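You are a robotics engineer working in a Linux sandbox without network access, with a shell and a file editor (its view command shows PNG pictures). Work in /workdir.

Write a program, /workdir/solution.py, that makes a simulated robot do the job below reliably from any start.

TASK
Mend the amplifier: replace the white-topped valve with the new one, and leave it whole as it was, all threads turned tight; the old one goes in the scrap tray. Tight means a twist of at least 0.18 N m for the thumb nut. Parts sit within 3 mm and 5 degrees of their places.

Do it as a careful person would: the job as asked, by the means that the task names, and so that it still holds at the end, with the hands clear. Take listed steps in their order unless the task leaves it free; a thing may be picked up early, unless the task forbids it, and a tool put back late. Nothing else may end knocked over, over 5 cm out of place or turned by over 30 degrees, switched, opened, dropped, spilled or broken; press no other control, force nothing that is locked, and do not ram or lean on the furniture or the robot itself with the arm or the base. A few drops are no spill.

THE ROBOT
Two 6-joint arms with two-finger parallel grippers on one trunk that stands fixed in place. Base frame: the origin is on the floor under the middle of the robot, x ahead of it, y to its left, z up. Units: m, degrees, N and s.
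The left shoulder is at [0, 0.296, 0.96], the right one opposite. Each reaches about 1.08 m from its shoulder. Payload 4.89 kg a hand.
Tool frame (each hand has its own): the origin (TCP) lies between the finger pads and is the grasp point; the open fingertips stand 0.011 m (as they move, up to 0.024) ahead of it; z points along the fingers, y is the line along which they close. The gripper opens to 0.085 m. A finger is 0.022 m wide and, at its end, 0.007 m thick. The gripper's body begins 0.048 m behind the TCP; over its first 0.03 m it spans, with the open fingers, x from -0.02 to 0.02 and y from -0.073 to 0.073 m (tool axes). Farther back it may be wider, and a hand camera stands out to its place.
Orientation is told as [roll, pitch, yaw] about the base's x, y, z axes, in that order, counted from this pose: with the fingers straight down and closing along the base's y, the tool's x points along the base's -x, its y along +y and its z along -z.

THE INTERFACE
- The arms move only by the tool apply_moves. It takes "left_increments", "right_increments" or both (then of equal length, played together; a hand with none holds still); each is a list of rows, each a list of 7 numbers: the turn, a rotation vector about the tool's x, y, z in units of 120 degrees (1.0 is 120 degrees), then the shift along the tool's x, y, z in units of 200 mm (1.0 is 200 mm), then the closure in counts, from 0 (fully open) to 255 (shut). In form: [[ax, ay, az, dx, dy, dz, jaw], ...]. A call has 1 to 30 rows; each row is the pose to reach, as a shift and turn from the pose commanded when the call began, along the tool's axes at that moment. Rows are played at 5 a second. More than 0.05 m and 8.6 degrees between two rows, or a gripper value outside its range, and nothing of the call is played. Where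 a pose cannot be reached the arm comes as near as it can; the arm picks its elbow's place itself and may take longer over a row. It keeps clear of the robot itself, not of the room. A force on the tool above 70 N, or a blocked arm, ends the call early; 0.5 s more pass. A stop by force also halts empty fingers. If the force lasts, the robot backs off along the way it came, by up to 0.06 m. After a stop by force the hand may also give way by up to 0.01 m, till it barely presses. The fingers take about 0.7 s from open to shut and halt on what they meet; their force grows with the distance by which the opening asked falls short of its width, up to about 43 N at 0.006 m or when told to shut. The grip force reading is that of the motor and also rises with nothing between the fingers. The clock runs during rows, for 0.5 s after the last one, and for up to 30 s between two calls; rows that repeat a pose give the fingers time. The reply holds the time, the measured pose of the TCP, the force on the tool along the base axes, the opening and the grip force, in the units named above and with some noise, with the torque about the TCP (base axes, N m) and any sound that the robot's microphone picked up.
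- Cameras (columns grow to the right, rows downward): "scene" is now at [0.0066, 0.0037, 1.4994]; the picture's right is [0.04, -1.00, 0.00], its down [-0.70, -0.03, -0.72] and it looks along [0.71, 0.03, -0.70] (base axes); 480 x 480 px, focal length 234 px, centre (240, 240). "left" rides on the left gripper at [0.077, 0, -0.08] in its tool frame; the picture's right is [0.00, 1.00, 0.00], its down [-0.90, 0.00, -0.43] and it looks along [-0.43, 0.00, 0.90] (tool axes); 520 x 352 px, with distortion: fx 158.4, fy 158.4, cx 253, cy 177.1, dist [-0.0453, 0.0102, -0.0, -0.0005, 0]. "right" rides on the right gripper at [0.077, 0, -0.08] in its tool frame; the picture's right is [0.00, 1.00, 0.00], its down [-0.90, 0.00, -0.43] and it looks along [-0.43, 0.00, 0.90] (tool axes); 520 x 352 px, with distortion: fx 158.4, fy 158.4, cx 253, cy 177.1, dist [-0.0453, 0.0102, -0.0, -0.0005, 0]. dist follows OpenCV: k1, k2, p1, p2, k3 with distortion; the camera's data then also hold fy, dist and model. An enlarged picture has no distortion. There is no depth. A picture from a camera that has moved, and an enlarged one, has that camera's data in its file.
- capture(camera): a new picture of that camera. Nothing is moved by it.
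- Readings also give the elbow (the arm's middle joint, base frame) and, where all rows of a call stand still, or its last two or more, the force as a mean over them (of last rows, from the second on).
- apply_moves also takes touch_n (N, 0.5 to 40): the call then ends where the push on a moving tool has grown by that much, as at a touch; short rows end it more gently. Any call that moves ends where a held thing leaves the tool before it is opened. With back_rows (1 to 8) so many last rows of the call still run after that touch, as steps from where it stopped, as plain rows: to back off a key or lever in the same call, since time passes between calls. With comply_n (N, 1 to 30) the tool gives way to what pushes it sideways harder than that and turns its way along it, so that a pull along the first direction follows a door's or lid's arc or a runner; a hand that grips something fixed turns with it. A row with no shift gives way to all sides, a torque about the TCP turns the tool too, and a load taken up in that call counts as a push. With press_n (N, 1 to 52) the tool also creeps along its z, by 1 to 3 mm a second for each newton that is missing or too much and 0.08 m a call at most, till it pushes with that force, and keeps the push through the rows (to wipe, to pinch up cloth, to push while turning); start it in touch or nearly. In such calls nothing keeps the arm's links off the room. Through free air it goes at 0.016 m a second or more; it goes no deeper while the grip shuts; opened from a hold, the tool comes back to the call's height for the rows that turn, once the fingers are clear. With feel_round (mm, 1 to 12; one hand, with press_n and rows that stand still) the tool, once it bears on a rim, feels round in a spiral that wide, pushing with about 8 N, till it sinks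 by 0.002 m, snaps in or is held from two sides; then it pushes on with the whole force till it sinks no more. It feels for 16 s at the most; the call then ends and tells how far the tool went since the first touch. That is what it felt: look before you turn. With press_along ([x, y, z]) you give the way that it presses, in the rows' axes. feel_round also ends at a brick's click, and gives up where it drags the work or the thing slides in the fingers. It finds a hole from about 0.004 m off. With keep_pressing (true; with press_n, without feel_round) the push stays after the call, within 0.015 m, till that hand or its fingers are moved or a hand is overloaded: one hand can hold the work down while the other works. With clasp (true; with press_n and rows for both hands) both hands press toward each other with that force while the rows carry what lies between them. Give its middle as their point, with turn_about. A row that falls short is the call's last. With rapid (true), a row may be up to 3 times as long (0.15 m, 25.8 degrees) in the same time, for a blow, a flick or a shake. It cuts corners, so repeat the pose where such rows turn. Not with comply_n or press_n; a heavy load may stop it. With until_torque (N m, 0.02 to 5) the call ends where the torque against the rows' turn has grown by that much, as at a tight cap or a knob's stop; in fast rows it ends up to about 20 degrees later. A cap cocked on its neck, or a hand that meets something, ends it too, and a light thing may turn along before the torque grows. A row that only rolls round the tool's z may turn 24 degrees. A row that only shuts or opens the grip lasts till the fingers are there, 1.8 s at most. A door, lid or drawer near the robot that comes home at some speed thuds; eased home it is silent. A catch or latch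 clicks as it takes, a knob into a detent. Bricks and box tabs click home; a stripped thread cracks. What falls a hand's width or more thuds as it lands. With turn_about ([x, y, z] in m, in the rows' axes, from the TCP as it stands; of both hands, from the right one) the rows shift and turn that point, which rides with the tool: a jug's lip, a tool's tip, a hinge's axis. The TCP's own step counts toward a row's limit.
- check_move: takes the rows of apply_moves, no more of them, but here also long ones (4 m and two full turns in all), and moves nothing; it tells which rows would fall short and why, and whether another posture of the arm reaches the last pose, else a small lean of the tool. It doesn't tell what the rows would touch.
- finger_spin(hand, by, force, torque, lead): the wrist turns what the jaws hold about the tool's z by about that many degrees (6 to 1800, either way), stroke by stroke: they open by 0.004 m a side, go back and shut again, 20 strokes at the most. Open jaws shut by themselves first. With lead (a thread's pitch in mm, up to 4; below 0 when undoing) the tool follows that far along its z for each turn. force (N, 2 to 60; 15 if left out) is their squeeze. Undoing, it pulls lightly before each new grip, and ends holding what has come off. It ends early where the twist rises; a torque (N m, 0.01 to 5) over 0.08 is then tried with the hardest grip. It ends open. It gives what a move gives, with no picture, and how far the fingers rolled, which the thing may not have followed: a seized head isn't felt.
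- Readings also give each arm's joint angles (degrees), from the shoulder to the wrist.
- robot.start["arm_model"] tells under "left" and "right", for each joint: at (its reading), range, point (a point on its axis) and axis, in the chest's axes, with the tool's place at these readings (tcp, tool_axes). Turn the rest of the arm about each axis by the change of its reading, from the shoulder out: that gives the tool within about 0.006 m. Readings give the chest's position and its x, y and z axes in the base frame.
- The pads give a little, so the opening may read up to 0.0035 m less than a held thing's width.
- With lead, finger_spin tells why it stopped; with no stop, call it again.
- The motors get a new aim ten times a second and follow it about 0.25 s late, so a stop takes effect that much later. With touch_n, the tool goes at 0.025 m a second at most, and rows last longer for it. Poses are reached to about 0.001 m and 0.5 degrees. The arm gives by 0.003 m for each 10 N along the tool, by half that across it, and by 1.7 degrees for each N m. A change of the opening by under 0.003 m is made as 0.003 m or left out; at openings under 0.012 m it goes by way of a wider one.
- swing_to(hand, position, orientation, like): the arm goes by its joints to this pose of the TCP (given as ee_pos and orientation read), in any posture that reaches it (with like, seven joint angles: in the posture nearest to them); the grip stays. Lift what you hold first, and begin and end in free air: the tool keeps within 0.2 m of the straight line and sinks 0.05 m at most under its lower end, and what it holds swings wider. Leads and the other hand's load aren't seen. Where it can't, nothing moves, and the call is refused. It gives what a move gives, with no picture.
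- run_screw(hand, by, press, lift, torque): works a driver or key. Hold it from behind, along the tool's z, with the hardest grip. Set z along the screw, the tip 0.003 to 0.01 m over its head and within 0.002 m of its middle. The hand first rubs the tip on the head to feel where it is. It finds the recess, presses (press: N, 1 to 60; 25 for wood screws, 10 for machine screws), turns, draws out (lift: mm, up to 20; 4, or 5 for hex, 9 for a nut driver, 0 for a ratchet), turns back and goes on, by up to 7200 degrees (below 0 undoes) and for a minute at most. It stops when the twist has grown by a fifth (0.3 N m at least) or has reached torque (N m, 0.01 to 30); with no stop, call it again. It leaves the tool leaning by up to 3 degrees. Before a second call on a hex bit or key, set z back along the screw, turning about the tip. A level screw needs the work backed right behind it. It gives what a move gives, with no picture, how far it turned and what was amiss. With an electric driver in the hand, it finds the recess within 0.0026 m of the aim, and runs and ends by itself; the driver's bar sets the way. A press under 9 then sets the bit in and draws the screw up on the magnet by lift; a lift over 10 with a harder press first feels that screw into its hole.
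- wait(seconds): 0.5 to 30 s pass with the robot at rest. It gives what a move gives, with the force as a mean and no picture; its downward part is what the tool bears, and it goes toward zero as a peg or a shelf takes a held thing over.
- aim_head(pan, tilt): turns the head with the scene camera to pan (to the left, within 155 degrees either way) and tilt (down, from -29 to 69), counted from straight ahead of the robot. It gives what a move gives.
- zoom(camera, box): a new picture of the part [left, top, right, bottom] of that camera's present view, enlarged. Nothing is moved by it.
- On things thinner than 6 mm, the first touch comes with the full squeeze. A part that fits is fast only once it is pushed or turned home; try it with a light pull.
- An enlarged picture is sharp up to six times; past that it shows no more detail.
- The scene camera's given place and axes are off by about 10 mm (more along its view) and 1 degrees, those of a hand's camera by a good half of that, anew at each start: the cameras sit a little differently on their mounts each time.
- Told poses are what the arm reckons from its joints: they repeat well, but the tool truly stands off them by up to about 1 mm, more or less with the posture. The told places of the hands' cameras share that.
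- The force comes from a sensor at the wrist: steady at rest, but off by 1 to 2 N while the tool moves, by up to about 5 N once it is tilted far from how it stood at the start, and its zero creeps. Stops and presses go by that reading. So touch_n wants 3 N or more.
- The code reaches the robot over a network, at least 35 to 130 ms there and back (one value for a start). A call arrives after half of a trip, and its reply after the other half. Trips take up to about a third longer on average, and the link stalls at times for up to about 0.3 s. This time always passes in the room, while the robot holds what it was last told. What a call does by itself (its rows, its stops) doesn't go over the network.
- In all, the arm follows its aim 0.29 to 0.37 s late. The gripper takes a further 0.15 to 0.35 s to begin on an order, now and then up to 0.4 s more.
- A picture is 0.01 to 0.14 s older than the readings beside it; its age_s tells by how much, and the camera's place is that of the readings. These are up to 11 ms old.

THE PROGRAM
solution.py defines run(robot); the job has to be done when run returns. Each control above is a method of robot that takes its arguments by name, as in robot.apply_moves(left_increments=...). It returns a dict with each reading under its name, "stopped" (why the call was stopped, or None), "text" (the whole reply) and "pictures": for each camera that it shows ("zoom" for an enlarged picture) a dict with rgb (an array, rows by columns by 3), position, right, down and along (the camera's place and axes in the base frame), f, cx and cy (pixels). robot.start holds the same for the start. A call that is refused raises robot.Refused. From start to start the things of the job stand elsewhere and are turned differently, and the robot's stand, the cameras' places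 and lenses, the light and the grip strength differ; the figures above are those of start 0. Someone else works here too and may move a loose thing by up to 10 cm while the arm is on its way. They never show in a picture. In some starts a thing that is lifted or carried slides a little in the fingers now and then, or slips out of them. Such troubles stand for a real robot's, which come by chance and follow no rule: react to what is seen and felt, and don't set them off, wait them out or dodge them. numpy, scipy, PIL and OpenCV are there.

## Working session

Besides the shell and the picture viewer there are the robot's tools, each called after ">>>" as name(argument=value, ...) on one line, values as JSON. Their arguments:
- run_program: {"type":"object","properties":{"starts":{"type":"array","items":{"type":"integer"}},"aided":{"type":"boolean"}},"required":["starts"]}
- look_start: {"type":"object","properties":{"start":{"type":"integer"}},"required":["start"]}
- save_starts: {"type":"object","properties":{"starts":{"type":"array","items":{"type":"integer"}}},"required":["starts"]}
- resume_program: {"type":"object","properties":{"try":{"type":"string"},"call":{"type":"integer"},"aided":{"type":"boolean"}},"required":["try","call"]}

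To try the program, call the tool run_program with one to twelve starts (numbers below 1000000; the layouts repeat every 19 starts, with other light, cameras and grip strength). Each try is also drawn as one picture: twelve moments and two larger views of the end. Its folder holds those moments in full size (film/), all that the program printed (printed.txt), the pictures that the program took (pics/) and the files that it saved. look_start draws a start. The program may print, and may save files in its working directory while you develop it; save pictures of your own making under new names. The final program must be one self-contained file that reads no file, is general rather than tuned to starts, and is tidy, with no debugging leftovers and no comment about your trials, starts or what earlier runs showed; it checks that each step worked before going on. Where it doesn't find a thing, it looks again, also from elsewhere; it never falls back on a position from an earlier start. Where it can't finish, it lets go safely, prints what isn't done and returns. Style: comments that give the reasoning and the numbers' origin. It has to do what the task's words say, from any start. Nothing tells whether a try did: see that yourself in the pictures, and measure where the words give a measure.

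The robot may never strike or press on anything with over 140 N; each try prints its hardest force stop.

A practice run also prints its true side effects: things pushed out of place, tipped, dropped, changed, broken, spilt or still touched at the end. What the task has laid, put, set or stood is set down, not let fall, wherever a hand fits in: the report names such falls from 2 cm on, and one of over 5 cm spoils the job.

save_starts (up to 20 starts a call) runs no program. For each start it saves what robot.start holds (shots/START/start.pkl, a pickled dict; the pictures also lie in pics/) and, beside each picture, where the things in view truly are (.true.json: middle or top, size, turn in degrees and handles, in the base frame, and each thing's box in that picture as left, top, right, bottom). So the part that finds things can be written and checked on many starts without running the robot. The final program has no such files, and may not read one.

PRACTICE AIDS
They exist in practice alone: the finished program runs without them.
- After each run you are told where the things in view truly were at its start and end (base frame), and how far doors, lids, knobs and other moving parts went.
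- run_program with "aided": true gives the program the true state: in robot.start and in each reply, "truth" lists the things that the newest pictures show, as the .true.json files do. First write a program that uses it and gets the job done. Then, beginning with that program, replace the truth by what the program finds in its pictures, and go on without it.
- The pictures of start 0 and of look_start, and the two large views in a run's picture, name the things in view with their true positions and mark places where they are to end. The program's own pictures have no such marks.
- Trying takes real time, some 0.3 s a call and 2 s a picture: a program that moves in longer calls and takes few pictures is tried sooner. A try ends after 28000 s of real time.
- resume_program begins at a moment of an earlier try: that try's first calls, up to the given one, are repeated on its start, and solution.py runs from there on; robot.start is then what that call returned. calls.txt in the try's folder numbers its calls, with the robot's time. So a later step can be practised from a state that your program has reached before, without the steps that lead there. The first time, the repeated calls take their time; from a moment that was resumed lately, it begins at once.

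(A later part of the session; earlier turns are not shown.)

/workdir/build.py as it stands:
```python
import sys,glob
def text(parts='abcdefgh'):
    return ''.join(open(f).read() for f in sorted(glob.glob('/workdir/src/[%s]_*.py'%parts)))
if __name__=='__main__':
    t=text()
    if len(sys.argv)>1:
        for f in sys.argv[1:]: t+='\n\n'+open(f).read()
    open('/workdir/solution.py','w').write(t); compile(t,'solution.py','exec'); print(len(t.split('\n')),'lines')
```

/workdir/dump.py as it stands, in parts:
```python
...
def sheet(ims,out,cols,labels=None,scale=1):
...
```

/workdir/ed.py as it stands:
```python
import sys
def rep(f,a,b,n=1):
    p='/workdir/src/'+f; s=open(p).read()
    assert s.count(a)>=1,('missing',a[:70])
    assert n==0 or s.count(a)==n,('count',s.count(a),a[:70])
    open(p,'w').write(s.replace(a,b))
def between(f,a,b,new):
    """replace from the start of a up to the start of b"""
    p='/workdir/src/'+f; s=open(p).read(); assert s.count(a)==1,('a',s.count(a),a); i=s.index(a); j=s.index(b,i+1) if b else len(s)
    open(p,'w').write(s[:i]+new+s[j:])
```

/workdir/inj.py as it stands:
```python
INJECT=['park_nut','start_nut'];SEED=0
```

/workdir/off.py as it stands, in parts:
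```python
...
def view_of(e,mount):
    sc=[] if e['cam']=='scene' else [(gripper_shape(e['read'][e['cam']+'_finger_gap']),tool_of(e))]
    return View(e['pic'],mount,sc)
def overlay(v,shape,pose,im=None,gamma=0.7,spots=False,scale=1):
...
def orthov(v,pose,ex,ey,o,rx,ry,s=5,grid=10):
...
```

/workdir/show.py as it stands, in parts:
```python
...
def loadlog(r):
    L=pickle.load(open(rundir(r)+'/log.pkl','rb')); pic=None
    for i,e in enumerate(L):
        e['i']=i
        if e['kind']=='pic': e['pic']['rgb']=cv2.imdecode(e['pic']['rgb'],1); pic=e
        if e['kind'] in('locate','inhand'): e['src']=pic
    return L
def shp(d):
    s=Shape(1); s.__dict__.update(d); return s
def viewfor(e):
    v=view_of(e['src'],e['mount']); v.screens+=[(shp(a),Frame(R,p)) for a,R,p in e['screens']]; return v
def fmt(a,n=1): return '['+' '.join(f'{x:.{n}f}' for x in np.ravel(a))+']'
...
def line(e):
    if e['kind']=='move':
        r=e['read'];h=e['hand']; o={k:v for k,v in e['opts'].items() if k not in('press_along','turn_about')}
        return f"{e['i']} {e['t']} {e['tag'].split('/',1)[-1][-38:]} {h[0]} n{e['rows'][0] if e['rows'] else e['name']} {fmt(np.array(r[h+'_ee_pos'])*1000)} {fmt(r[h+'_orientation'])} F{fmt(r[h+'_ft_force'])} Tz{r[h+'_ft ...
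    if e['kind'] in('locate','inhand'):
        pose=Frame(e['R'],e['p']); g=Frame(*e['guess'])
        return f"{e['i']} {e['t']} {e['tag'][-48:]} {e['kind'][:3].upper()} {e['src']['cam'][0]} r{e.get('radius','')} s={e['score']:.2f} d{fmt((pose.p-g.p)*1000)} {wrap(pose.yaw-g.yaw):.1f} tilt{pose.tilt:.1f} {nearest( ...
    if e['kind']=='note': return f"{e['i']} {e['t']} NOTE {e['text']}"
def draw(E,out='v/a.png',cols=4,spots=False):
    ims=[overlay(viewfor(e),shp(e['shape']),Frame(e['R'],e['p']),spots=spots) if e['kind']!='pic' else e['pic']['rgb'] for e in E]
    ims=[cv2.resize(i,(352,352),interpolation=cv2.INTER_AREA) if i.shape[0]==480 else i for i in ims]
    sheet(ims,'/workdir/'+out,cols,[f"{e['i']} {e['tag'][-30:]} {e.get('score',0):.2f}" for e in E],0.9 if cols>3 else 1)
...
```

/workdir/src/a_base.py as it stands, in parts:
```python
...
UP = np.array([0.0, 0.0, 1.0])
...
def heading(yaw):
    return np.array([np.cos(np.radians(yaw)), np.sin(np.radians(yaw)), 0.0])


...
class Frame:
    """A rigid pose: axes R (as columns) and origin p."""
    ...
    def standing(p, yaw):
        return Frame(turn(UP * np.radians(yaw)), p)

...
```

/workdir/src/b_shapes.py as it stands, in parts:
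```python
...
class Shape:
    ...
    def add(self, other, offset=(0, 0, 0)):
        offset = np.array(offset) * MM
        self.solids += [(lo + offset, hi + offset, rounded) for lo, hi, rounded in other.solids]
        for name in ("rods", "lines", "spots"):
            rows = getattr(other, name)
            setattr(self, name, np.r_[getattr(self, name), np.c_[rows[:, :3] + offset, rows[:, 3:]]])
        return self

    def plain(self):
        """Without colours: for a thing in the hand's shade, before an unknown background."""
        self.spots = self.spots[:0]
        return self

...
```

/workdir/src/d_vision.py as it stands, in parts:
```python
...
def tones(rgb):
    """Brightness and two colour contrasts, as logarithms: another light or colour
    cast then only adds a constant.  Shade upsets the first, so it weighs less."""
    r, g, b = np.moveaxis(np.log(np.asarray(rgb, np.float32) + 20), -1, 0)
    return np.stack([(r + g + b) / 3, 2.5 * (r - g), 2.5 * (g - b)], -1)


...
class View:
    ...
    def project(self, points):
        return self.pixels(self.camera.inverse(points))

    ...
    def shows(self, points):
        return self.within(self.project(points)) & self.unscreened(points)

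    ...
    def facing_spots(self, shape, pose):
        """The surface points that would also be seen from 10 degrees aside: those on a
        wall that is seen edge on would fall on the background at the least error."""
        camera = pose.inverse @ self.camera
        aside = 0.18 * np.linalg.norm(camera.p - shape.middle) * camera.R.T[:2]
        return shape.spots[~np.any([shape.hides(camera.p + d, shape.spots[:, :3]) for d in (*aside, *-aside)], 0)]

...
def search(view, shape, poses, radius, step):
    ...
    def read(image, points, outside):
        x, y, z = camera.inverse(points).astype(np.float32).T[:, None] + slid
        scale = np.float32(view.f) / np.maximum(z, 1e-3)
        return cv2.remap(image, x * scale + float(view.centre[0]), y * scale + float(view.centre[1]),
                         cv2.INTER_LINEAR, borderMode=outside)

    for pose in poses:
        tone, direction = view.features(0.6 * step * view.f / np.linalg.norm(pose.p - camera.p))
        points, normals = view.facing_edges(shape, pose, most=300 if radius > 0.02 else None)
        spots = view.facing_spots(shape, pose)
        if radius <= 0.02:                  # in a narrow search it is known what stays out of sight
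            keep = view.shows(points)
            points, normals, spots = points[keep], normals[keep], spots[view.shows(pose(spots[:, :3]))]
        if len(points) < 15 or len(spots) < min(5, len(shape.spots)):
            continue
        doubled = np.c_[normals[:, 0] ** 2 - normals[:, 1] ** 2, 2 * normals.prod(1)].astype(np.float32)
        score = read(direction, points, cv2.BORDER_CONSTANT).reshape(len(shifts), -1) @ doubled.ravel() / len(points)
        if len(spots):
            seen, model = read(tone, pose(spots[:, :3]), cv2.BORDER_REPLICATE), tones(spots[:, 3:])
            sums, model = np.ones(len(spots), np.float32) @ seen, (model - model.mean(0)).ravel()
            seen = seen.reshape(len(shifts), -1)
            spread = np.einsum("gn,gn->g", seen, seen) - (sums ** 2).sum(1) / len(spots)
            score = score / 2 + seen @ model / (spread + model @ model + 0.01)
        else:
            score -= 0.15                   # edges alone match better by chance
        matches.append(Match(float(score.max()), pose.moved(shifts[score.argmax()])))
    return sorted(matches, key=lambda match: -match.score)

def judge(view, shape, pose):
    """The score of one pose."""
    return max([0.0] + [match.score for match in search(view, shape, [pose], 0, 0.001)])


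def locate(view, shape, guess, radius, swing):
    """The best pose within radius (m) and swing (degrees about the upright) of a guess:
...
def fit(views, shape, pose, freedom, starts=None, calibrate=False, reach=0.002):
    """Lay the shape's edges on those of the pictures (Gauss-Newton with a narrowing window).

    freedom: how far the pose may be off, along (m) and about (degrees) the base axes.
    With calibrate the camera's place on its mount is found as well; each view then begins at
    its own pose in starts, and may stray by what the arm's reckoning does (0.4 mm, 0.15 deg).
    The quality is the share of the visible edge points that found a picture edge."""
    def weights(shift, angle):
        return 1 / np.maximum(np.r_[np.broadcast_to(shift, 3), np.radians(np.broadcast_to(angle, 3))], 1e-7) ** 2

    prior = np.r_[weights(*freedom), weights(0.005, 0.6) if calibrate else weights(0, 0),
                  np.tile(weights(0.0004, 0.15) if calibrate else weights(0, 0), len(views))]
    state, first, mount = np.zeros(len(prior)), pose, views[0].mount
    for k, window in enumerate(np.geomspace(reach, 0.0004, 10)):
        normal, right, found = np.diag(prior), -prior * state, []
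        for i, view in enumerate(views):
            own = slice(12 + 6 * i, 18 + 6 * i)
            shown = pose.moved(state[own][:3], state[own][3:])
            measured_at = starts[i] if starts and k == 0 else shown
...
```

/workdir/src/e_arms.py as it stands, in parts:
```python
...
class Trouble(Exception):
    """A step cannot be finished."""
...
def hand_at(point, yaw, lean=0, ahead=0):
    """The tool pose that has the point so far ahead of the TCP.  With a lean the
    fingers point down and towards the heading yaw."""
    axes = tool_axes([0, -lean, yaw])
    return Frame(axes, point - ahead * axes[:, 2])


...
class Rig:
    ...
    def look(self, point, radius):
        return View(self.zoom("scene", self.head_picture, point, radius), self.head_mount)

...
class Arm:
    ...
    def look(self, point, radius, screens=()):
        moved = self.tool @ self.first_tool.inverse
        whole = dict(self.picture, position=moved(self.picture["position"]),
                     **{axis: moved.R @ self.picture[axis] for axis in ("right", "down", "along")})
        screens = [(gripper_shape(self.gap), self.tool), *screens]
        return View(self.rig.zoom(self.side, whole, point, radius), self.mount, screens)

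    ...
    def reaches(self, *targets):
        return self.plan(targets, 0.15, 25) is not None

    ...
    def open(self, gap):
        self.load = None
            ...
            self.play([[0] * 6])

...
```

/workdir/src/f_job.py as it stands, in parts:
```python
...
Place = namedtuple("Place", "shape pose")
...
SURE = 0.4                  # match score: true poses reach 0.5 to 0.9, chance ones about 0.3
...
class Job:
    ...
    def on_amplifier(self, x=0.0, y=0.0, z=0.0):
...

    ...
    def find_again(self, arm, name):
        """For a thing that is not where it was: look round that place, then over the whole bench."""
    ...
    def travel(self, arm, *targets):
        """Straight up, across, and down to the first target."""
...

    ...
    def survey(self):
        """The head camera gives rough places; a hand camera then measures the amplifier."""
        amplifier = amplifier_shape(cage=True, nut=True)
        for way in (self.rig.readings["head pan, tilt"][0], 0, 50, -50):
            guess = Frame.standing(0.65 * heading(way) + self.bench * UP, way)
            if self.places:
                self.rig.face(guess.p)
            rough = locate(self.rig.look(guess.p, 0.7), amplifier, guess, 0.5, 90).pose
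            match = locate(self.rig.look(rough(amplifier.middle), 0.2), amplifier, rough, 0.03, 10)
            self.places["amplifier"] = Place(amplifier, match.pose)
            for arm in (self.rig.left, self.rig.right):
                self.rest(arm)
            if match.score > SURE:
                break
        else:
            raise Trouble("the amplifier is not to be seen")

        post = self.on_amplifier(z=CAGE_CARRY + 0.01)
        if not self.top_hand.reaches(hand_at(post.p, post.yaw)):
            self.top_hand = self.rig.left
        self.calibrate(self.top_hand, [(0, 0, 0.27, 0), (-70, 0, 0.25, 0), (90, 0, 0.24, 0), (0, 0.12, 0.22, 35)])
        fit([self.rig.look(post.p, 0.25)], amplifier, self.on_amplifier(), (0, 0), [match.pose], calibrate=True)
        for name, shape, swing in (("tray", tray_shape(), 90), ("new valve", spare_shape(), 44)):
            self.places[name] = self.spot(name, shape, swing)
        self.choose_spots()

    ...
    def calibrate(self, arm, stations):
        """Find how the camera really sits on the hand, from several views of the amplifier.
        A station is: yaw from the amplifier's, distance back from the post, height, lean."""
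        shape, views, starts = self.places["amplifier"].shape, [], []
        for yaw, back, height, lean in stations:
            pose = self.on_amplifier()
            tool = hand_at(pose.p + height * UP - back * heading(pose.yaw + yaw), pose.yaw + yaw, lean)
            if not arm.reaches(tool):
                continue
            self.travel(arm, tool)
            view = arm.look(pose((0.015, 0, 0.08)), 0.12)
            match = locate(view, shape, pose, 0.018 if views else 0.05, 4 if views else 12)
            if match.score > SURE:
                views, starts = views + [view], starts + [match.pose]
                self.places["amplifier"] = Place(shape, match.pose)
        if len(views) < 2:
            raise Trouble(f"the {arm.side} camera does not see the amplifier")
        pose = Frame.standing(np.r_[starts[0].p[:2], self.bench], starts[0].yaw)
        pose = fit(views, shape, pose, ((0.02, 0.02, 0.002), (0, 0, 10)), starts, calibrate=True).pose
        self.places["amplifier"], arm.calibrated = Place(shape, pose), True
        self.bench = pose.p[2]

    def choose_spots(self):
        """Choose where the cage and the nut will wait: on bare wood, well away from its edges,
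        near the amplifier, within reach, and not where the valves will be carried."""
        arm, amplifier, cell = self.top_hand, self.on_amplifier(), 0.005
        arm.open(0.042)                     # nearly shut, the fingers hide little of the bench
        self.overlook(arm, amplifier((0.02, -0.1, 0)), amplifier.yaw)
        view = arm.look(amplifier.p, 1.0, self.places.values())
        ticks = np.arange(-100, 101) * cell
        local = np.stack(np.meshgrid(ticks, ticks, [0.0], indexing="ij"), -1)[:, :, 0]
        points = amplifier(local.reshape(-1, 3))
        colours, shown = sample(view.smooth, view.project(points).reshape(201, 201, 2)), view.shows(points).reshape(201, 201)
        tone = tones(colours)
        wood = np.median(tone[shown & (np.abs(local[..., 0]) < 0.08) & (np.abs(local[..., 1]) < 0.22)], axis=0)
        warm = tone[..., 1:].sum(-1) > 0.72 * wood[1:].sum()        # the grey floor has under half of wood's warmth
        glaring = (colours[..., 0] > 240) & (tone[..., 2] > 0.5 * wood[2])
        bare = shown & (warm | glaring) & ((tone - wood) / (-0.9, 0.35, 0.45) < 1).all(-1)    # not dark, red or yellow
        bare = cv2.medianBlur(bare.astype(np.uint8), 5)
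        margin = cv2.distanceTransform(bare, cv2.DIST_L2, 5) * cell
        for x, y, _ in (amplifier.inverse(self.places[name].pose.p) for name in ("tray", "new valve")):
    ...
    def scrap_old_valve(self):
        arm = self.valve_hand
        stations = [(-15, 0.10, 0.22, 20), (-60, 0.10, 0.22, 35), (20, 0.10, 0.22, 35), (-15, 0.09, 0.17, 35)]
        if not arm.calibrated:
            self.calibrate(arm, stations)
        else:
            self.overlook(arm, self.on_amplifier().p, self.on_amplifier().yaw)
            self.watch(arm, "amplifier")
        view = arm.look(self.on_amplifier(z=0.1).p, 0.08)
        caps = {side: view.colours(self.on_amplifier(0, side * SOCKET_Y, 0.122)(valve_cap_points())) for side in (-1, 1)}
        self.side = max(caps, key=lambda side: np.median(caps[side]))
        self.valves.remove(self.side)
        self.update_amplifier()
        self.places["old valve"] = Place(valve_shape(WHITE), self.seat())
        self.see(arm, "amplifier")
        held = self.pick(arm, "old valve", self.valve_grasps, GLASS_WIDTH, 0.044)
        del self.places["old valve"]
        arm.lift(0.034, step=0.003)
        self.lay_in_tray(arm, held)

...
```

View /workdir/v/a.png

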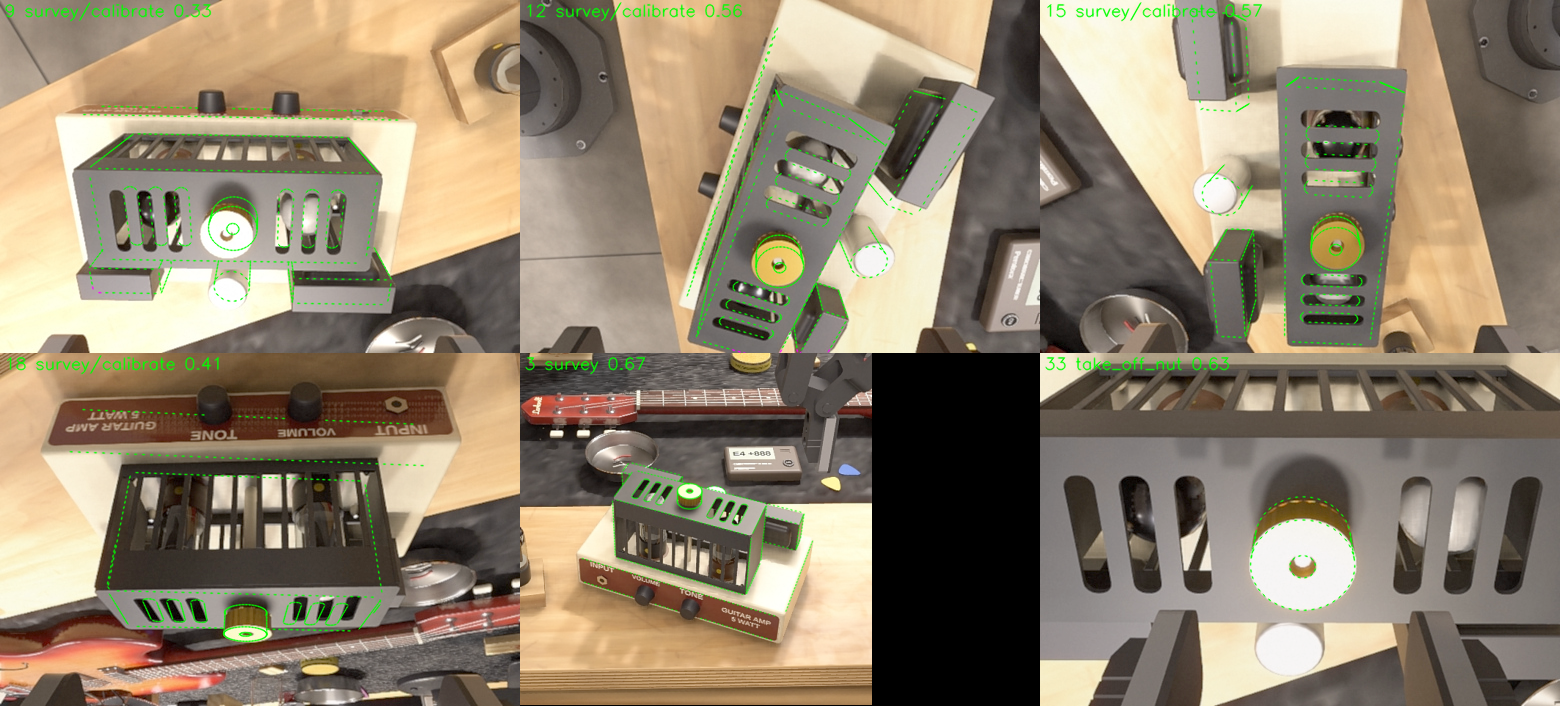

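```bash
cd /workdir && cat > t1.py <<'E'
exec(open('show.py').read().split("if __name__")[0])
import glob,os
seen=set()
for r in sorted(glob.glob('runs/01[3-8]_*'))[::-1]:
    st=r.split('_')[1]
    if st in seen or not os.path.exists(r+'/log.pkl'): continue
    seen.add(st)
    L=loadlog('/workdir/'+r)
    E=[e for e in L if e['kind']=='locate' and e['tag'].endswith('calibrate')]
    for cam in('right','left'):
        EE=[e for e in E if e['src']['cam']==cam]
        if not EE: continue
        shape=shp(EE[0]['shape']); mount=np.zeros(6)
        t=EE[0]['src']['truth']['guitar amplifier']; c=np.array(t['centre'])-0.021*heading(t['yaw']+90); c[2]=.85
        true=Frame.standing(c,t['yaw']+90)
        views=[view_of(e['src'],mount) for e in EE]
        best=[]
        t0=time.time()
        for dz in np.arange(-0.024,0.025,0.008):
            mount[2]=dz; m=locate(views[0],shape,true,0.02,3); best.append((m.score,dz))
        mount[2]=max(best)[1]
        starts=[locate(v,shape,true,0.018,4) for v in views]
        pose=fit(views,shape,true,((0.02,0.02,0.002),(0,0,10)),[m.pose for m in starts],calibrate=True).pose
        print(st,cam,len(views),'f',round(EE[0]['src']['pic']['f']),fmt([b[0] for b in best],2),'mount',fmt(mount[:3]*1000),fmt(np.degrees(mount[3:])),'err',fmt((pose.p-c)*1000),fmt([judge(v,shape,pose) for v in views],2),round(time.time()-t0,1))
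E
python3 t1.py
```

```text
start9 right 4 f 403 [0.51 0.55 0.60 0.74 0.75 0.73 0.54] mount [1.4 -0.3 5.2] [-0.0 -0.2 -0.2] err [-0.3 0.1 1.2] [0.75 0.66 0.74 0.81] 1.3
start9 left 4 f 410 [0.48 0.68 0.71 0.71 0.68 0.53 0.41] mount [-1.5 -3.3 -5.1] [-0.1 -0.0 0.4] err [0.3 0.7 0.0] [0.71 0.54 0.71 0.69] 1.2
start3 right 4 f 405 [0.26 0.26 0.30 0.54 0.58 0.58 0.57] mount [-0.3 -3.2 14.0] [0.1 -0.1 -0.1] err [1.4 -0.5 0.7] [0.58 0.71 0.68 0.71] 1.3
start2 right 4 f 403 [0.43 0.47 0.48 0.72 0.74 0.73 0.70] mount [-2.5 3.7 12.3] [0.5 -0.1 0.1] err [-0.2 -0.6 0.6] [0.75 0.74 0.72 0.81] 1.3
start8 right 4 f 398 [0.54 0.59 0.72 0.75 0.74 0.71 0.47] mount [-6.5 4.4 4.3] [0.8 0.5 0.3] err [0.6 0.2 0.8] [0.76 0.74 0.71 0.79] 1.3
start8 left 4 f 410 [0.49 0.71 0.73 0.73 0.70 0.55 0.40] mount [-1.1 1.9 -0.1] [-0.2 0.3 0.2] err [-0.7 0.0 0.3] [0.74 0.61 0.74 0.74] 1.1
start6 right 4 f 405 [0.49 0.68 0.70 0.69 0.67 0.48 0.45] mount [1.7 -0.6 -2.8] [-0.6 -0.2 0.2] err [0.1 -0.0 -0.2] [0.73 0.69 0.71 0.83] 1.2
start6 left 4 f 410 [0.42 0.45 0.49 0.69 0.71 0.70 0.68] mount [-2.8 -4.5 6.7] [0.1 0.0 0.2] err [0.8 0.1 0.7] [0.70 0.56 0.71 0.70] 0.9
start12 right 4 f 405 [0.55 0.67 0.74 0.74 0.72 0.53 0.40] mount [-0.6 3.0 -3.2] [-0.1 -0.4 -0.2] err [0.8 0.5 0.8] [0.75 0.73 0.71 0.82] 1.3
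start12 left 4 f 410 [0.51 0.70 0.73 0.73 0.70 0.52 0.41] mount [1.9 2.4 1.7] [-0.4 0.2 0.4] err [-1.1 -0.7 0.1] [0.74 0.60 0.73 0.74] 1.2
start1 right 4 f 405 [0.48 0.67 0.70 0.70 0.68 0.42 0.32] mount [2.4 4.0 -2.4] [0.3 0.3 0.0] err [-0.8 1.0 1.2] [0.71 0.72 0.74 0.82] 1.4
start4 left 4 f 407 [0.50 0.53 0.60 0.78 0.78 0.76 0.50] mount [-0.4 -2.5 3.1] [0.3 -0.1 -0.1] err [1.3 0.2 0.8] [0.78 0.72 0.71 0.80] 1.2
```

```bash
cd /workdir && cat > t1.py <<'E'
exec(open('show.py').read().split("if __name__")[0])
A=loadlog('018_start2'); B=loadlog('018_start9')
E=[A[89],B[197]]+[e for e in B if e['kind']=='locate' and e['tag'].endswith('pick/see')][:4]
draw(E,cols=3,spots=True)
for e in E:
    v=viewfor(e); s=shp(e['shape']); pose=Frame(e['R'],e['p'])
    sp=v.facing_spots(s,pose); sp=sp[v.shows(pose(sp[:,:3]))]
    a=judge(v,s,pose); b=judge(v,shp(e['shape']).plain(),pose)
    print(e['i'],e['tag'],len(sp),a,b, tones(sp[:,3:]).std(0))
E
python3 t1.py
```

```text
89 take_off_cage/pick/see 15 0.3209041357040405 0.49169406294822693 [0. 0. 0.]
197 put_cage_back/seat_cage/pick/see 15 0.39016133546829224 0.6302844285964966 [0. 0. 0.]
88 take_off_cage/pick/see 20 0.7750670313835144 0.4879922568798065 [0.387  0.1248 0.2432]
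117 scrap_old_valve/pick/see 40 0.6707609295845032 0.4074150621891022 [0.5411 0.1293 1.0384]
138 fit_new_valve/pick/see 60 0.7103943824768066 0.42170450091362 [0.5479 0.2256 0.8851]
189 put_cage_back/seat_cage/pick/see 15 0.40972310304641724 0.6694128513336182 [0. 0. 0.]
```

View /workdir/v/a.png

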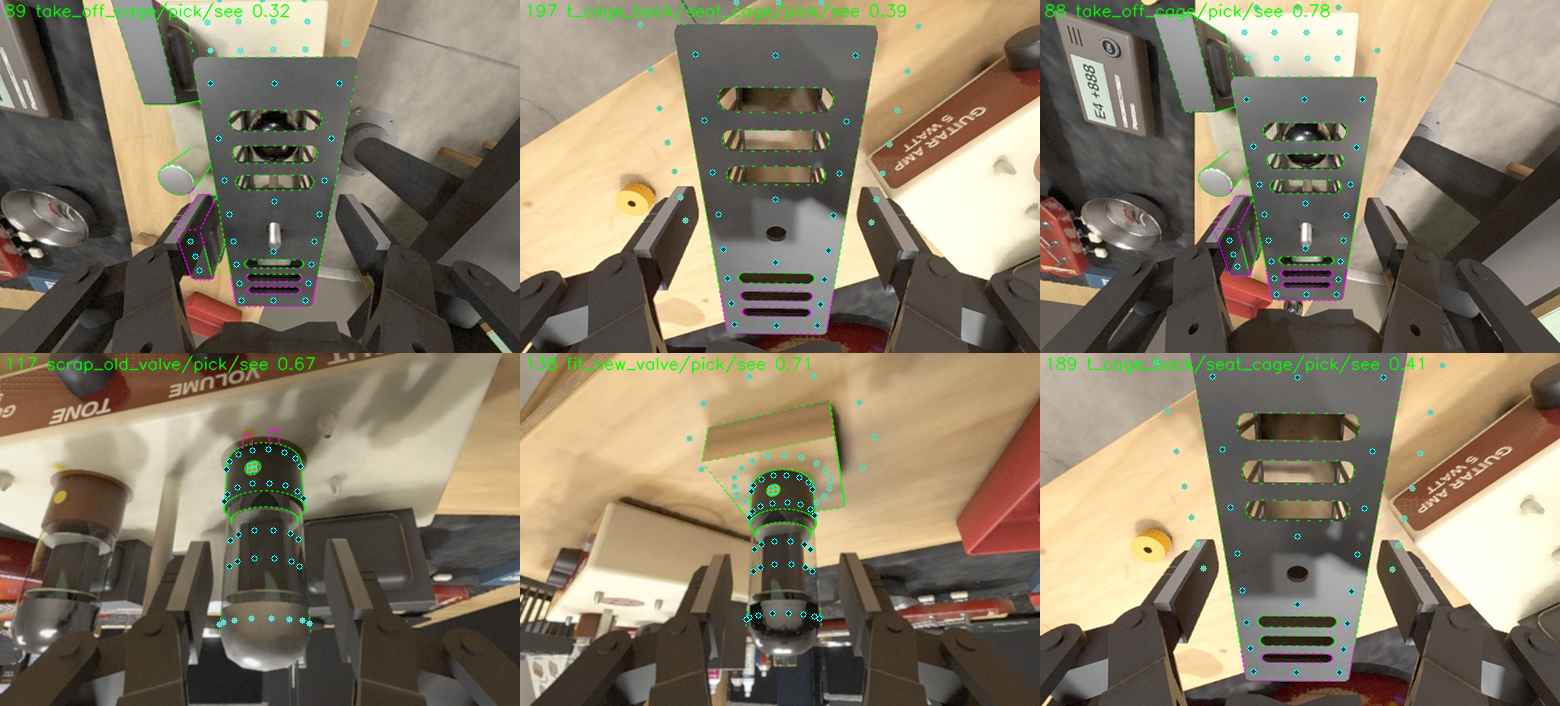

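```bash
cd /workdir && cat > p1.py <<'E'
from ed import *
rep('d_vision.py','''        if len(points) < 15 or len(spots) < min(5, len(shape.spots)):
            continue
''','''        if len(points) < 15:
            continue
''')
rep('d_vision.py','''        if len(spots):
            seen, model = read(tone, pose(spots[:, :3]), cv2.BORDER_REPLICATE), tones(spots[:, 3:])
''','''        model = tones(spots[:, 3:])
        if len(spots) >= 5 and model.std(0).sum() > 0.3:    # colours tell something only where they differ
            seen = read(tone, pose(spots[:, :3]), cv2.BORDER_REPLICATE)
''')
rep('d_vision.py','weights(0.005, 0.6) if calibrate','weights((0.004, 0.004, 0.008), 0.6) if calibrate')
between('f_job.py','''        shape, views, starts = self.places["amplifier"].shape, [], []''','''    def choose_spots''','''        shape, views, starts = self.places["amplifier"].shape, [], []

        def at_depth(view, depth):          # the camera is off most along its view, which shows as a wrong scale
            arm.mount[2] = depth
            return locate(view, shape, self.on_amplifier(), 0.05, 12), depth

        for yaw, back, height, lean in stations:
            pose = self.on_amplifier()
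            tool = hand_at(pose.p + height * UP - back * heading(pose.yaw + yaw), pose.yaw + yaw, lean)
            if not arm.reaches(tool):
                continue
            self.travel(arm, tool)
            view = arm.look(pose((0.015, 0, 0.08)), 0.12)
            if views:
                match = locate(view, shape, pose, 0.018, 4)
            else:
                tries = [at_depth(view, depth) for depth in np.linspace(-0.024, 0.024, 7)]
                match, arm.mount[2] = max(tries, key=lambda entry: entry[0].score - 2 * abs(entry[1]))
            if match.score > SURE:
                views, starts = views + [view], starts + [match.pose]
                self.places["amplifier"] = Place(shape, match.pose)
        if len(views) >= 2:
            pose = Frame.standing(np.r_[starts[0].p[:2], self.bench], starts[0].yaw)
            pose = fit(views, shape, pose, ((0.02, 0.02, 0.002), (0, 0, 10)), starts, calibrate=True).pose
            if min(judge(view, shape, pose) for view in views) > SURE:
                self.places["amplifier"], self.bench, arm.calibrated = Place(shape, pose), pose.p[2], True
        return arm.calibrated

    def ensure_calibrated(self, arm, stations):
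        for _ in range(3):
            if arm.calibrated or self.calibrate(arm, stations):
                return
            arm.mount[:] = 0
            self.find_again(arm, "amplifier")
        raise Trouble(f"the {arm.side} camera does not see the amplifier")

''')
rep('f_job.py','self.calibrate(self.top_hand, [','self.ensure_calibrated(self.top_hand, [')
rep('f_job.py','''            self.calibrate(arm, stations)
        else''','''            self.ensure_calibrated(arm, stations)
        else''')
E
python3 p1.py && echo "INJECT=[];SEED=0" > inj.py && python3 build.py inj.py dev.py
```

```text
1537 lines
```

>>> run_program(starts=[2,3,9], aided=true)

```text
start 2: the program ran to its end; ended at 322 s after 169 calls; force stops 0; side effects: va nut is still touched; picture: runs/019_start2/film.png
truly, at the start (base frame, m): guitar amplifier middle [0.637, -0.14, 0.926], turned -78.0 degrees; valve cage middle [0.617, -0.145, 0.948], turned -78.0 degrees; brown output valve middle [0.626, -0.187, 0.934], turned -78.0 degrees; new valve middle [0.78, 0.091, 0.904], turned -94.0 degrees; thumb nut middle [0.617, -0.145, 0.998], turned -78.0 degrees; white-topped valve middle [0.608, -0.103, 0.937], turned -78.0 degrees; scrap top [0.677, 0.293, 0.854], turned -120.0 degrees
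truly, at the end (base frame, m): guitar amplifier middle [0.637, -0.14, 0.926], turned -78.0 degrees; valve cage middle [0.617, -0.145, 0.948], turned -78.0 degrees; brown output valve middle [0.626, -0.187, 0.934], turned -78.0 degrees; new valve middle [0.607, -0.103, 0.937], turned -78.0 degrees; thumb nut middle [0.623, -0.146, 1.009], turned -34.0 degrees; white-topped valve middle [0.679, 0.294, 0.87], turned 59.0 degrees; scrap top [0.677, 0.293, 0.854], turned -120.0 degrees; guitar tuner middle [0.9, -0.18, 0.865], turned -90.0 degrees; valve holder middle [0.78, 0.091, 0.861], turned -94.0 degrees; offcut dish middle [0.905, 0.02, 0.871], turned -90.0 degrees
truly, parts that move: tuner power key slides from 0 (shut) to 2 (open) mm: -0 at the start, -0 to -0 on the way, -0 at the end; a string tuning key turns from -3600 (shut) to 1080 (open) degrees: 0 at the start, 0 to 0 on the way, 0 at the end; d string tuning key turns from -3600 (shut) to 1080 (open) degrees: 0 at the start, 0 to 0 on the way, 0 at the end
Stopped, because apply_moves was refused: row 1 steps farther than a row can; nothing moved. Not done: put the nut back and tighten it.
time 321.7

start 3: the program ran to its end; ended at 163 s after 80 calls; force stops 0; side effects: none; picture: runs/019_start3/film.png
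truly, at the start (base frame, m): guitar amplifier middle [0.678, -0.069, 0.926], turned -114.0 degrees; valve cage middle [0.659, -0.061, 0.948], turned -114.0 degrees; brown output valve middle [0.642, -0.1, 0.934], turned -114.0 degrees; new valve middle [0.667, 0.138, 0.904], turned -82.0 degrees; thumb nut middle [0.659, -0.061, 0.998], turned -114.0 degrees; white-topped valve middle [0.676, -0.021, 0.937], turned -114.0 degrees; scrap top [0.746, 0.277, 0.854], turned -78.0 degrees; valve holder middle [0.667, 0.138, 0.861], turned -82.0 degrees; scrap tray middle [0.746, 0.277, 0.865], turned -78.0 degrees
truly, at the end (base frame, m): guitar amplifier middle [0.678, -0.069, 0.926], turned -114.0 degrees; valve cage middle [0.661, -0.061, 0.961], turned -114.0 degrees; brown output valve middle [0.642, -0.1, 0.934], turned -114.0 degrees; new valve middle [0.667, 0.138, 0.904], turned -82.0 degrees; thumb nut middle [0.608, -0.474, 0.857], turned 89.0 degrees; white-topped valve middle [0.676, -0.021, 0.937], turned -114.0 degrees; scrap top [0.746, 0.277, 0.854], turned -78.0 degrees; valve holder middle [0.667, 0.138, 0.861], turned -82.0 degrees; tuner power key middle [0.886, -0.215, 0.875], slid to -0.0 (shut 0.0, open 0.002); guitar tuner middle [0.9, -0.18, 0.865], turned -90.0 degrees; offcut dish middle [0.905, 0.02, 0.871], turned -90.0 degrees; guitar pick middle [0.859, -0.275, 0.857], turned -70.0 degrees; guitar pick middle [0.89, -0.306, 0.857], turned -30.0 degrees; a string tuning key middle [0.969, 0.079, 0.872], turned to 0.0 degrees (shut -3600.0, open 1080.0); d string tuning key middle [0.969, 0.119, 0.872], turned to 0.0 degrees (shut -3600.0, open 1080.0); scrap tray middle [0.746, 0.277, 0.865], turned -78.0 degrees
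truly, parts that move: tuner power key slides from 0 (shut) to 2 (open) mm: -0 at the start, -0 to -0 on the way, -0 at the end; low e string tuning key turns from -3600 (shut) to 1080 (open) degrees: 0 at the start, 0 to 0 on the way, 0 at the end; a string tuning key turns from -3600 (shut) to 1080 (open) degrees: 0 at the start, 0 to 0 on the way, 0 at the end; d string tuning key turns from -3600 (shut) to 1080 (open) degrees: 0 at the start, 0 to 0 on the way, 0 at the end
163.3 take_off_cage/carry ['stopped in row 8 (right hand): the held thing left the tool; the commanded ']
Stopped, because cage fell. Not done: take off the cage; put the white-topped valve in the tray; fit the new valve; put the cage back; put the nut back and tighten it.
time 163.3

start 9: the program ran to its end; ended at 323 s after 171 calls; force stops 0; side effects: va nut is still touched; picture: runs/019_start9/film.png
truly, at the start (base frame, m): guitar amplifier middle [0.696, -0.061, 0.926], turned -73.0 degrees; valve cage middle [0.676, -0.067, 0.948], turned -73.0 degrees; brown output valve middle [0.689, -0.108, 0.934], turned -73.0 degrees; new valve middle [0.632, 0.154, 0.904], turned -106.0 degrees; thumb nut middle [0.676, -0.067, 0.998], turned -73.0 degrees; white-topped valve middle [0.664, -0.026, 0.937], turned -73.0 degrees; scrap top [0.728, 0.298, 0.854], turned -109.0 degrees; valve holder middle [0.632, 0.154, 0.861], turned -106.0 degrees; scrap tray middle [0.728, 0.298, 0.865], turned -109.0 degrees
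truly, at the end (base frame, m): guitar amplifier middle [0.696, -0.061, 0.926], turned -73.0 degrees; valve cage middle [0.677, -0.068, 0.948], turned -73.0 degrees; brown output valve middle [0.689, -0.108, 0.934], turned -73.0 degrees; new valve middle [0.663, -0.026, 0.937], turned -73.0 degrees; thumb nut middle [0.683, -0.068, 1.009], turned -29.0 degrees; white-topped valve middle [0.726, 0.299, 0.87], turned 71.0 degrees; scrap top [0.728, 0.298, 0.854], turned -109.0 degrees; guitar pick middle [0.859, -0.175, 0.857], turned -70.0 degrees; guitar tuner middle [0.9, -0.08, 0.865], turned -90.0 degrees; valve holder middle [0.632, 0.154, 0.861], turned -106.0 degrees; guitar pick middle [0.889, -0.206, 0.857], turned -30.0 degrees; offcut dish middle [0.905, 0.12, 0.871], turned -90.0 degrees; scrap tray middle [0.728, 0.298, 0.865], turned -109.0 degrees
truly, parts that move: tuner power key slides from 0 (shut) to 2 (open) mm: -0 at the start, -0 to -0 on the way, -0 at the end; d string tuning key turns from -3600 (shut) to 1080 (open) degrees: 0 at the start, 0 to 0 on the way, 0 at the end; a string tuning key turns from -3600 (shut) to 1080 (open) degrees: 0 at the start, 0 to 0 on the way, 0 at the end
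Stopped, because apply_moves was refused: row 1 steps farther than a row can; nothing moved. Not done: put the nut back and tighten it.
time 322.6
```

```bash
cd /workdir && python3 show.py 019_start2 all 200 400 | cut -c1-210 | tail -32
```

```text
200 297.6 seat_cage r n5 [616.6 -144.4 1052.7] [0.2 0.5 -78.1] F[0.2 -0.2 -0.7] Tz-0.05 g79.5/0   
202 297.6 put_cage_back/seat_cage/see LOC r r0.008 s=0.73 d[-0.1 0.0 1.0] 0.0 tilt0.0 guitar a err[-0.3 -0.5 0.5] 0.3 tt0
203 299.4 pick r n1 [616.7 -144.4 1052.8] [0.2 0.5 -78.1] F[0.2 -0.3 -0.8] Tz-0.05 g45.5/0   
204 303.5 pick/approach/travel r n17 [745.5 -363.7 935.3] [0.1 0.2 12.3] F[-0.3 -0.3 0.2] Tz-0.01 g45.5/0   
206 303.5 put_nut_back/pick/watch/see LOC r r0.015 s=0.62 d[0.3 -0.1 0.3] 0.0 tilt0.0 thumb nu err[0.1 0.1 -0.8] 112.5 tt0
207 304.6 pick r n1 [745.5 -362.7 925.9] [0.1 0.3 12.3] F[0.0 -0.7 0.1] Tz-0.01 g45.5/0   
208 307.4 pick r n10 [746.6 -362.6 875.9] [0.0 -0.2 12.3] F[-0.1 -0.4 0.0] Tz-0.01 g45.5/0 {'touch_n': 5}  
210 307.4 put_nut_back/pick/see LOC r r0.008 s=0.68 d[-0.6 -0.1 0.8] 0.0 tilt0.0 thumb nu err[-0.5 0.0 0.1] 112.5 tt0
211 308.5 pick r n1 [746.1 -363.3 876.1] [0.0 -0.2 12.3] F[0.3 -0.4 -0.1] Tz-0.02 g45.5/0   
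212 310.5 pick r n1 [746.1 -363.2 876.0] [0.0 -0.2 12.3] F[0.2 -0.4 0.2] Tz-0.02 g24.1/20   
213 317.3 start_nut/carry r n30 [616.6 -144.4 1036.4] [0.2 0.1 168.9] F[0.3 -0.6 -1.1] Tz-0.02 g24.1/21   
215 317.3 put_nut_back/start_nut INH r r s=0.74 d[-6.9 1.5 -4.2] -0.0 tilt6.4 thumb nu err[-5.8 0.9 -3.7] 113.0 tt1
216 318.7 start_nut r n2 [623.2 -146.0 1036.1] [0.2 0.1 168.9] F[-0.2 -0.1 -0.6] Tz-0.02 g24.1/20   
217 319.6 start_nut r n1 [623.0 -145.8 1034.8] [-0.2 -0.5 168.9] F[-0.1 -0.5 -0.6] Tz-0.01 g24.1/20   
218 321.7 start_nut r n8 [623.2 -145.8 1028.0] [-0.2 -0.5 168.9] F[-0.1 -0.5 0.2] Tz0.0 g24.1/20 {'touch_n': 3.5} STOP 
```

```bash
cd /workdir && cat > t1.py <<'E'
exec(open('show.py').read().split("if __name__")[0])
ims=[]
for r in('019_start2','019_start9','016_start12'):
    A=loadlog(r); e=[e for e in A if e['kind']=='inhand' and 'nut' in e['tag']][0]
    v=viewfor(e); s=shp(e['shape']); print(line(e))
    g=Frame(*e['guess'])
    ims+=[overlay(v,s,Frame(e['R'],e['p'])),overlay(v,s,g)]
    print(judge(v,s,g))
sheet(ims,'/workdir/v/a.png',2,['']*6,1)
E
python3 t1.py
```

```text
215 317.3 put_nut_back/start_nut INH r r s=0.74 d[-6.9 1.5 -4.2] -0.0 tilt6.4 thumb nu err[-5.8 0.9 -3.7] 113.0 tt1
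0.0
217 318.4 put_nut_back/start_nut INH r r s=0.71 d[-7.0 1.6 -4.2] -0.0 tilt6.5 thumb nu err[-6.9 1.2 -3.9] 112.6 tt0
0.0
208 318.6 put_nut_back/start_nut INH r r s=0.95 d[1.5 0.3 -0.4] -0.0 tilt0.6 thumb nu err[0.1 0.0 -0.1] 156.0 tt1
0.25371167063713074
```

View /workdir/v/a.png

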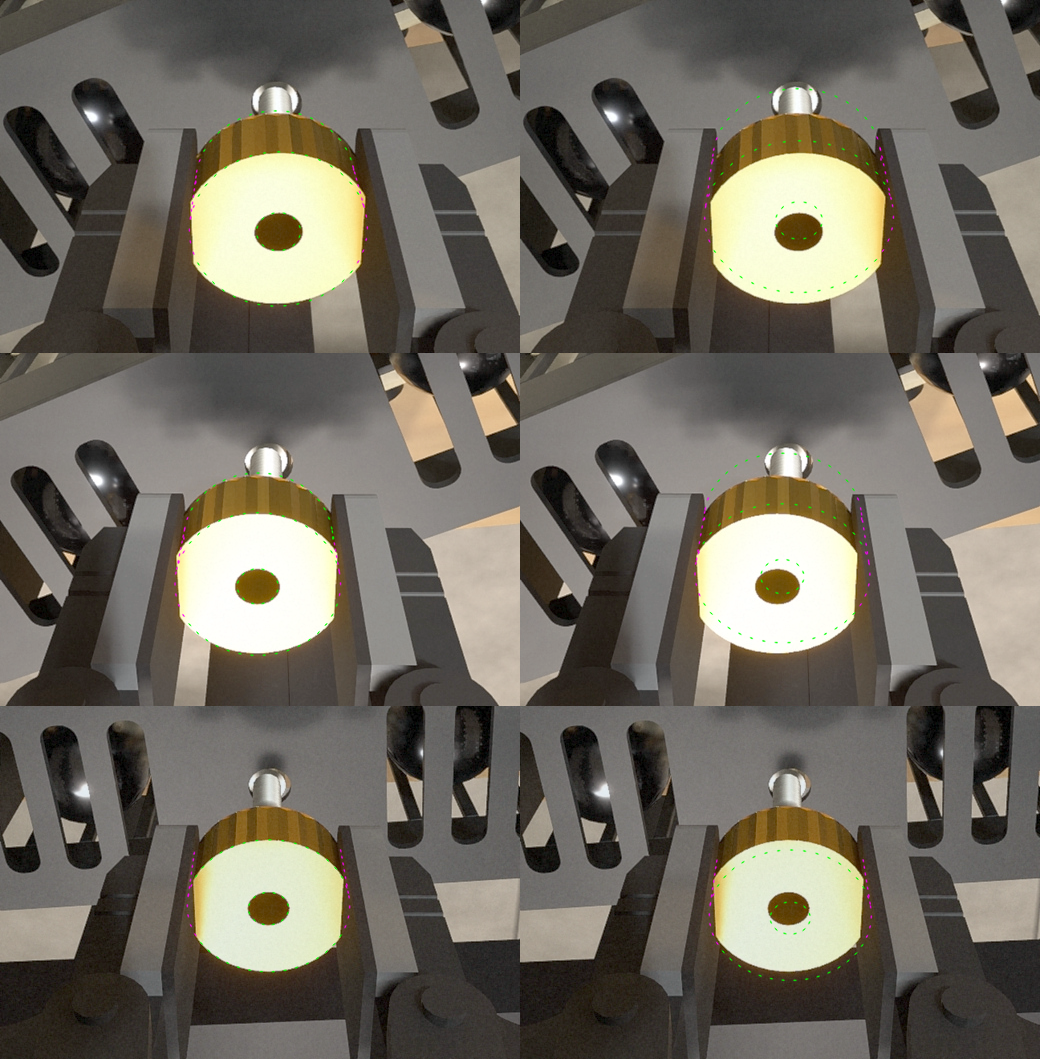

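```bash
cd /workdir && cat > t1.py <<'E'
exec(open('show.py').read().split("if __name__")[0])
ims=[]
for r in('019_start2','019_start9','019_start3'):
    A=loadlog(r); 
    m=[e for e in A if e['kind']=='locate' and e['tag'].endswith('take_off_nut')][0]
    e=[e for e in A if e['kind']=='locate' and e['tag'].endswith('calibrate')][3]
    v=view_of(e['src'],m['mount']); t=e['src']['truth']['thumb nut']; print(t)
    pose=Frame.standing([*t['centre'][:2],0.991],t['yaw']+90)
    ims.append(orthov(v,pose,(0,-1,0),(0,0,-1),(0,0,0),(-25,25),(-25,20),s=10,grid=5))
    e=[e for e in A if e['kind']=='pic' and e['cam']=='scene'][2]
    ims.append(cv2.resize(e['pic']['rgb'][100:280,150:350],(500,450),interpolation=cv2.INTER_CUBIC))
sheet(ims[::2]+ims[1::2],'/workdir/v/a.png',3,['']*6,1)
E
python3 t1.py
```

```text
{'name': 'thumb nut', 'centre': [0.617, -0.145, 0.998], 'size': [0.026, 0.026, 0.014], 'yaw': -78.0, 'tilt': 0, 'foot_top_z': [0.991, 1.005]}
{'name': 'thumb nut', 'centre': [0.676, -0.067, 0.998], 'size': [0.026, 0.026, 0.014], 'yaw': -73.0, 'tilt': 0, 'foot_top_z': [0.991, 1.005]}
{'name': 'thumb nut', 'centre': [0.659, -0.061, 0.998], 'size': [0.026, 0.026, 0.014], 'yaw': -114.0, 'tilt': 0, 'foot_top_z': [0.991, 1.005]}
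```

View /workdir/v/a.png

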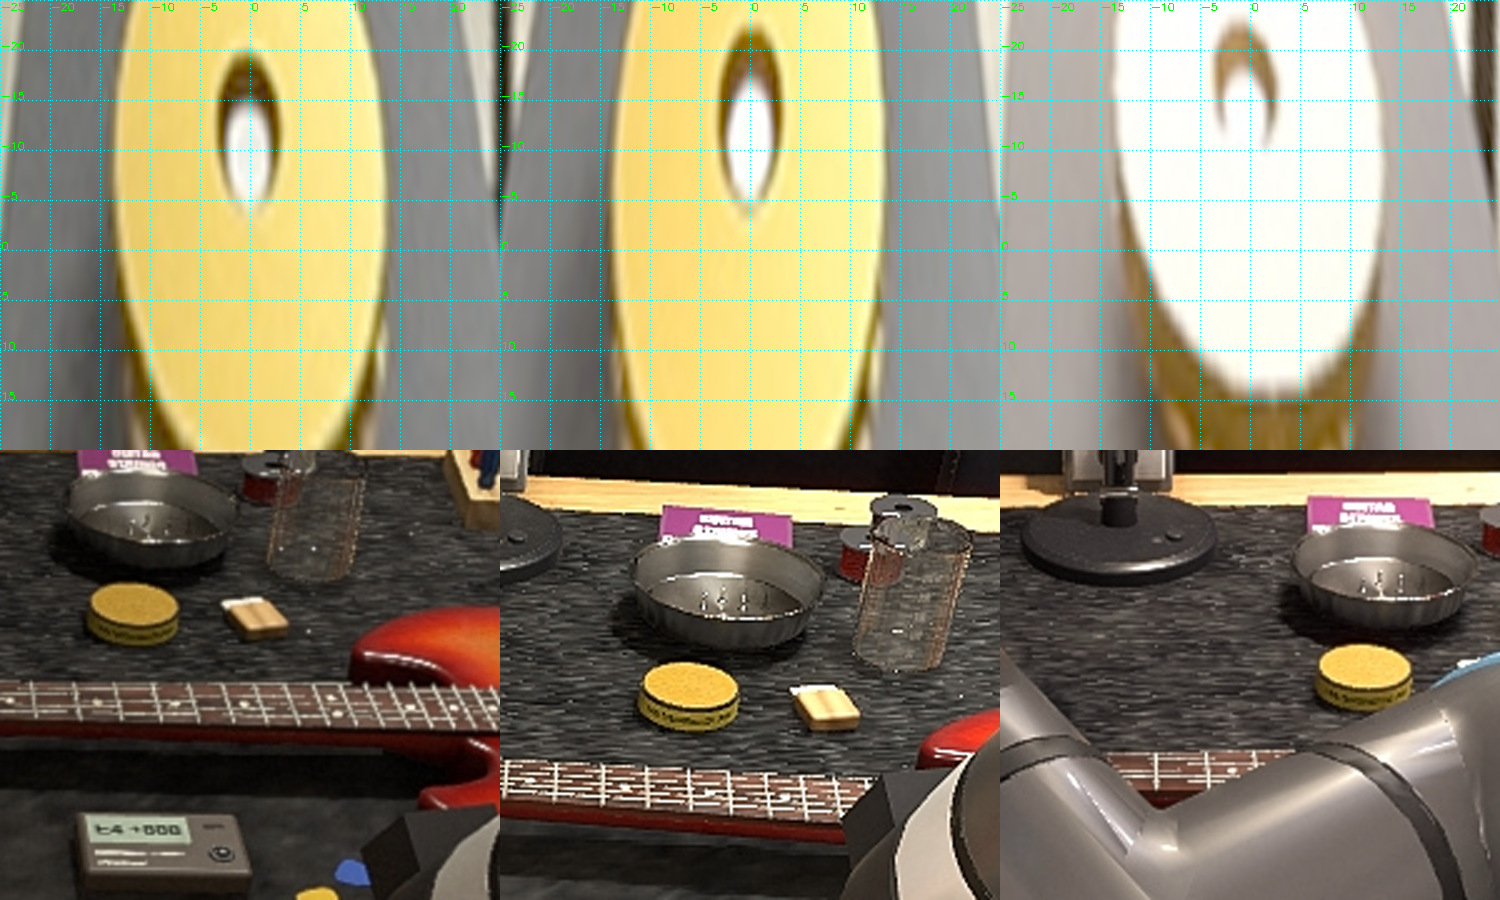

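```bash
cd /workdir && cat > t1.py <<'E'
exec(open('show.py').read().split("if __name__")[0])
ims=[]
for r in('019_start2','019_start9','019_start3'):
    A=loadlog(r); 
    m=[e for e in A if e['kind']=='locate' and e['tag'].endswith('take_off_nut')][0]
    e=[e for e in A if e['kind']=='pic' and e['tag'].endswith('calibrate')][3]
    v=view_of(e,m['mount']); t=e['truth']['thumb nut']
    pose=Frame.standing([*t['centre'][:2],0.991],t['yaw']+90)
    ims.append(orthov(v,pose,(0,-1,0),(0,0,-1),(0,0,0),(-25,25),(-25,20),s=10,grid=5))
    e=[e for e in A if e['kind']=='pic' and e['cam']=='scene'][1]
    v=view_of(e,np.zeros(6)); u=v.project(np.array(t['centre'])).astype(int)
    ims.append(cv2.resize(e['pic']['rgb'][u[1]-36:u[1]+36,u[0]-40:u[0]+40],(500,450),interpolation=cv2.INTER_CUBIC))
sheet(ims[::2]+ims[1::2],'/workdir/v/a.png',3,['']*6,1)
E
python3 t1.py
```

```text
(no output)
```

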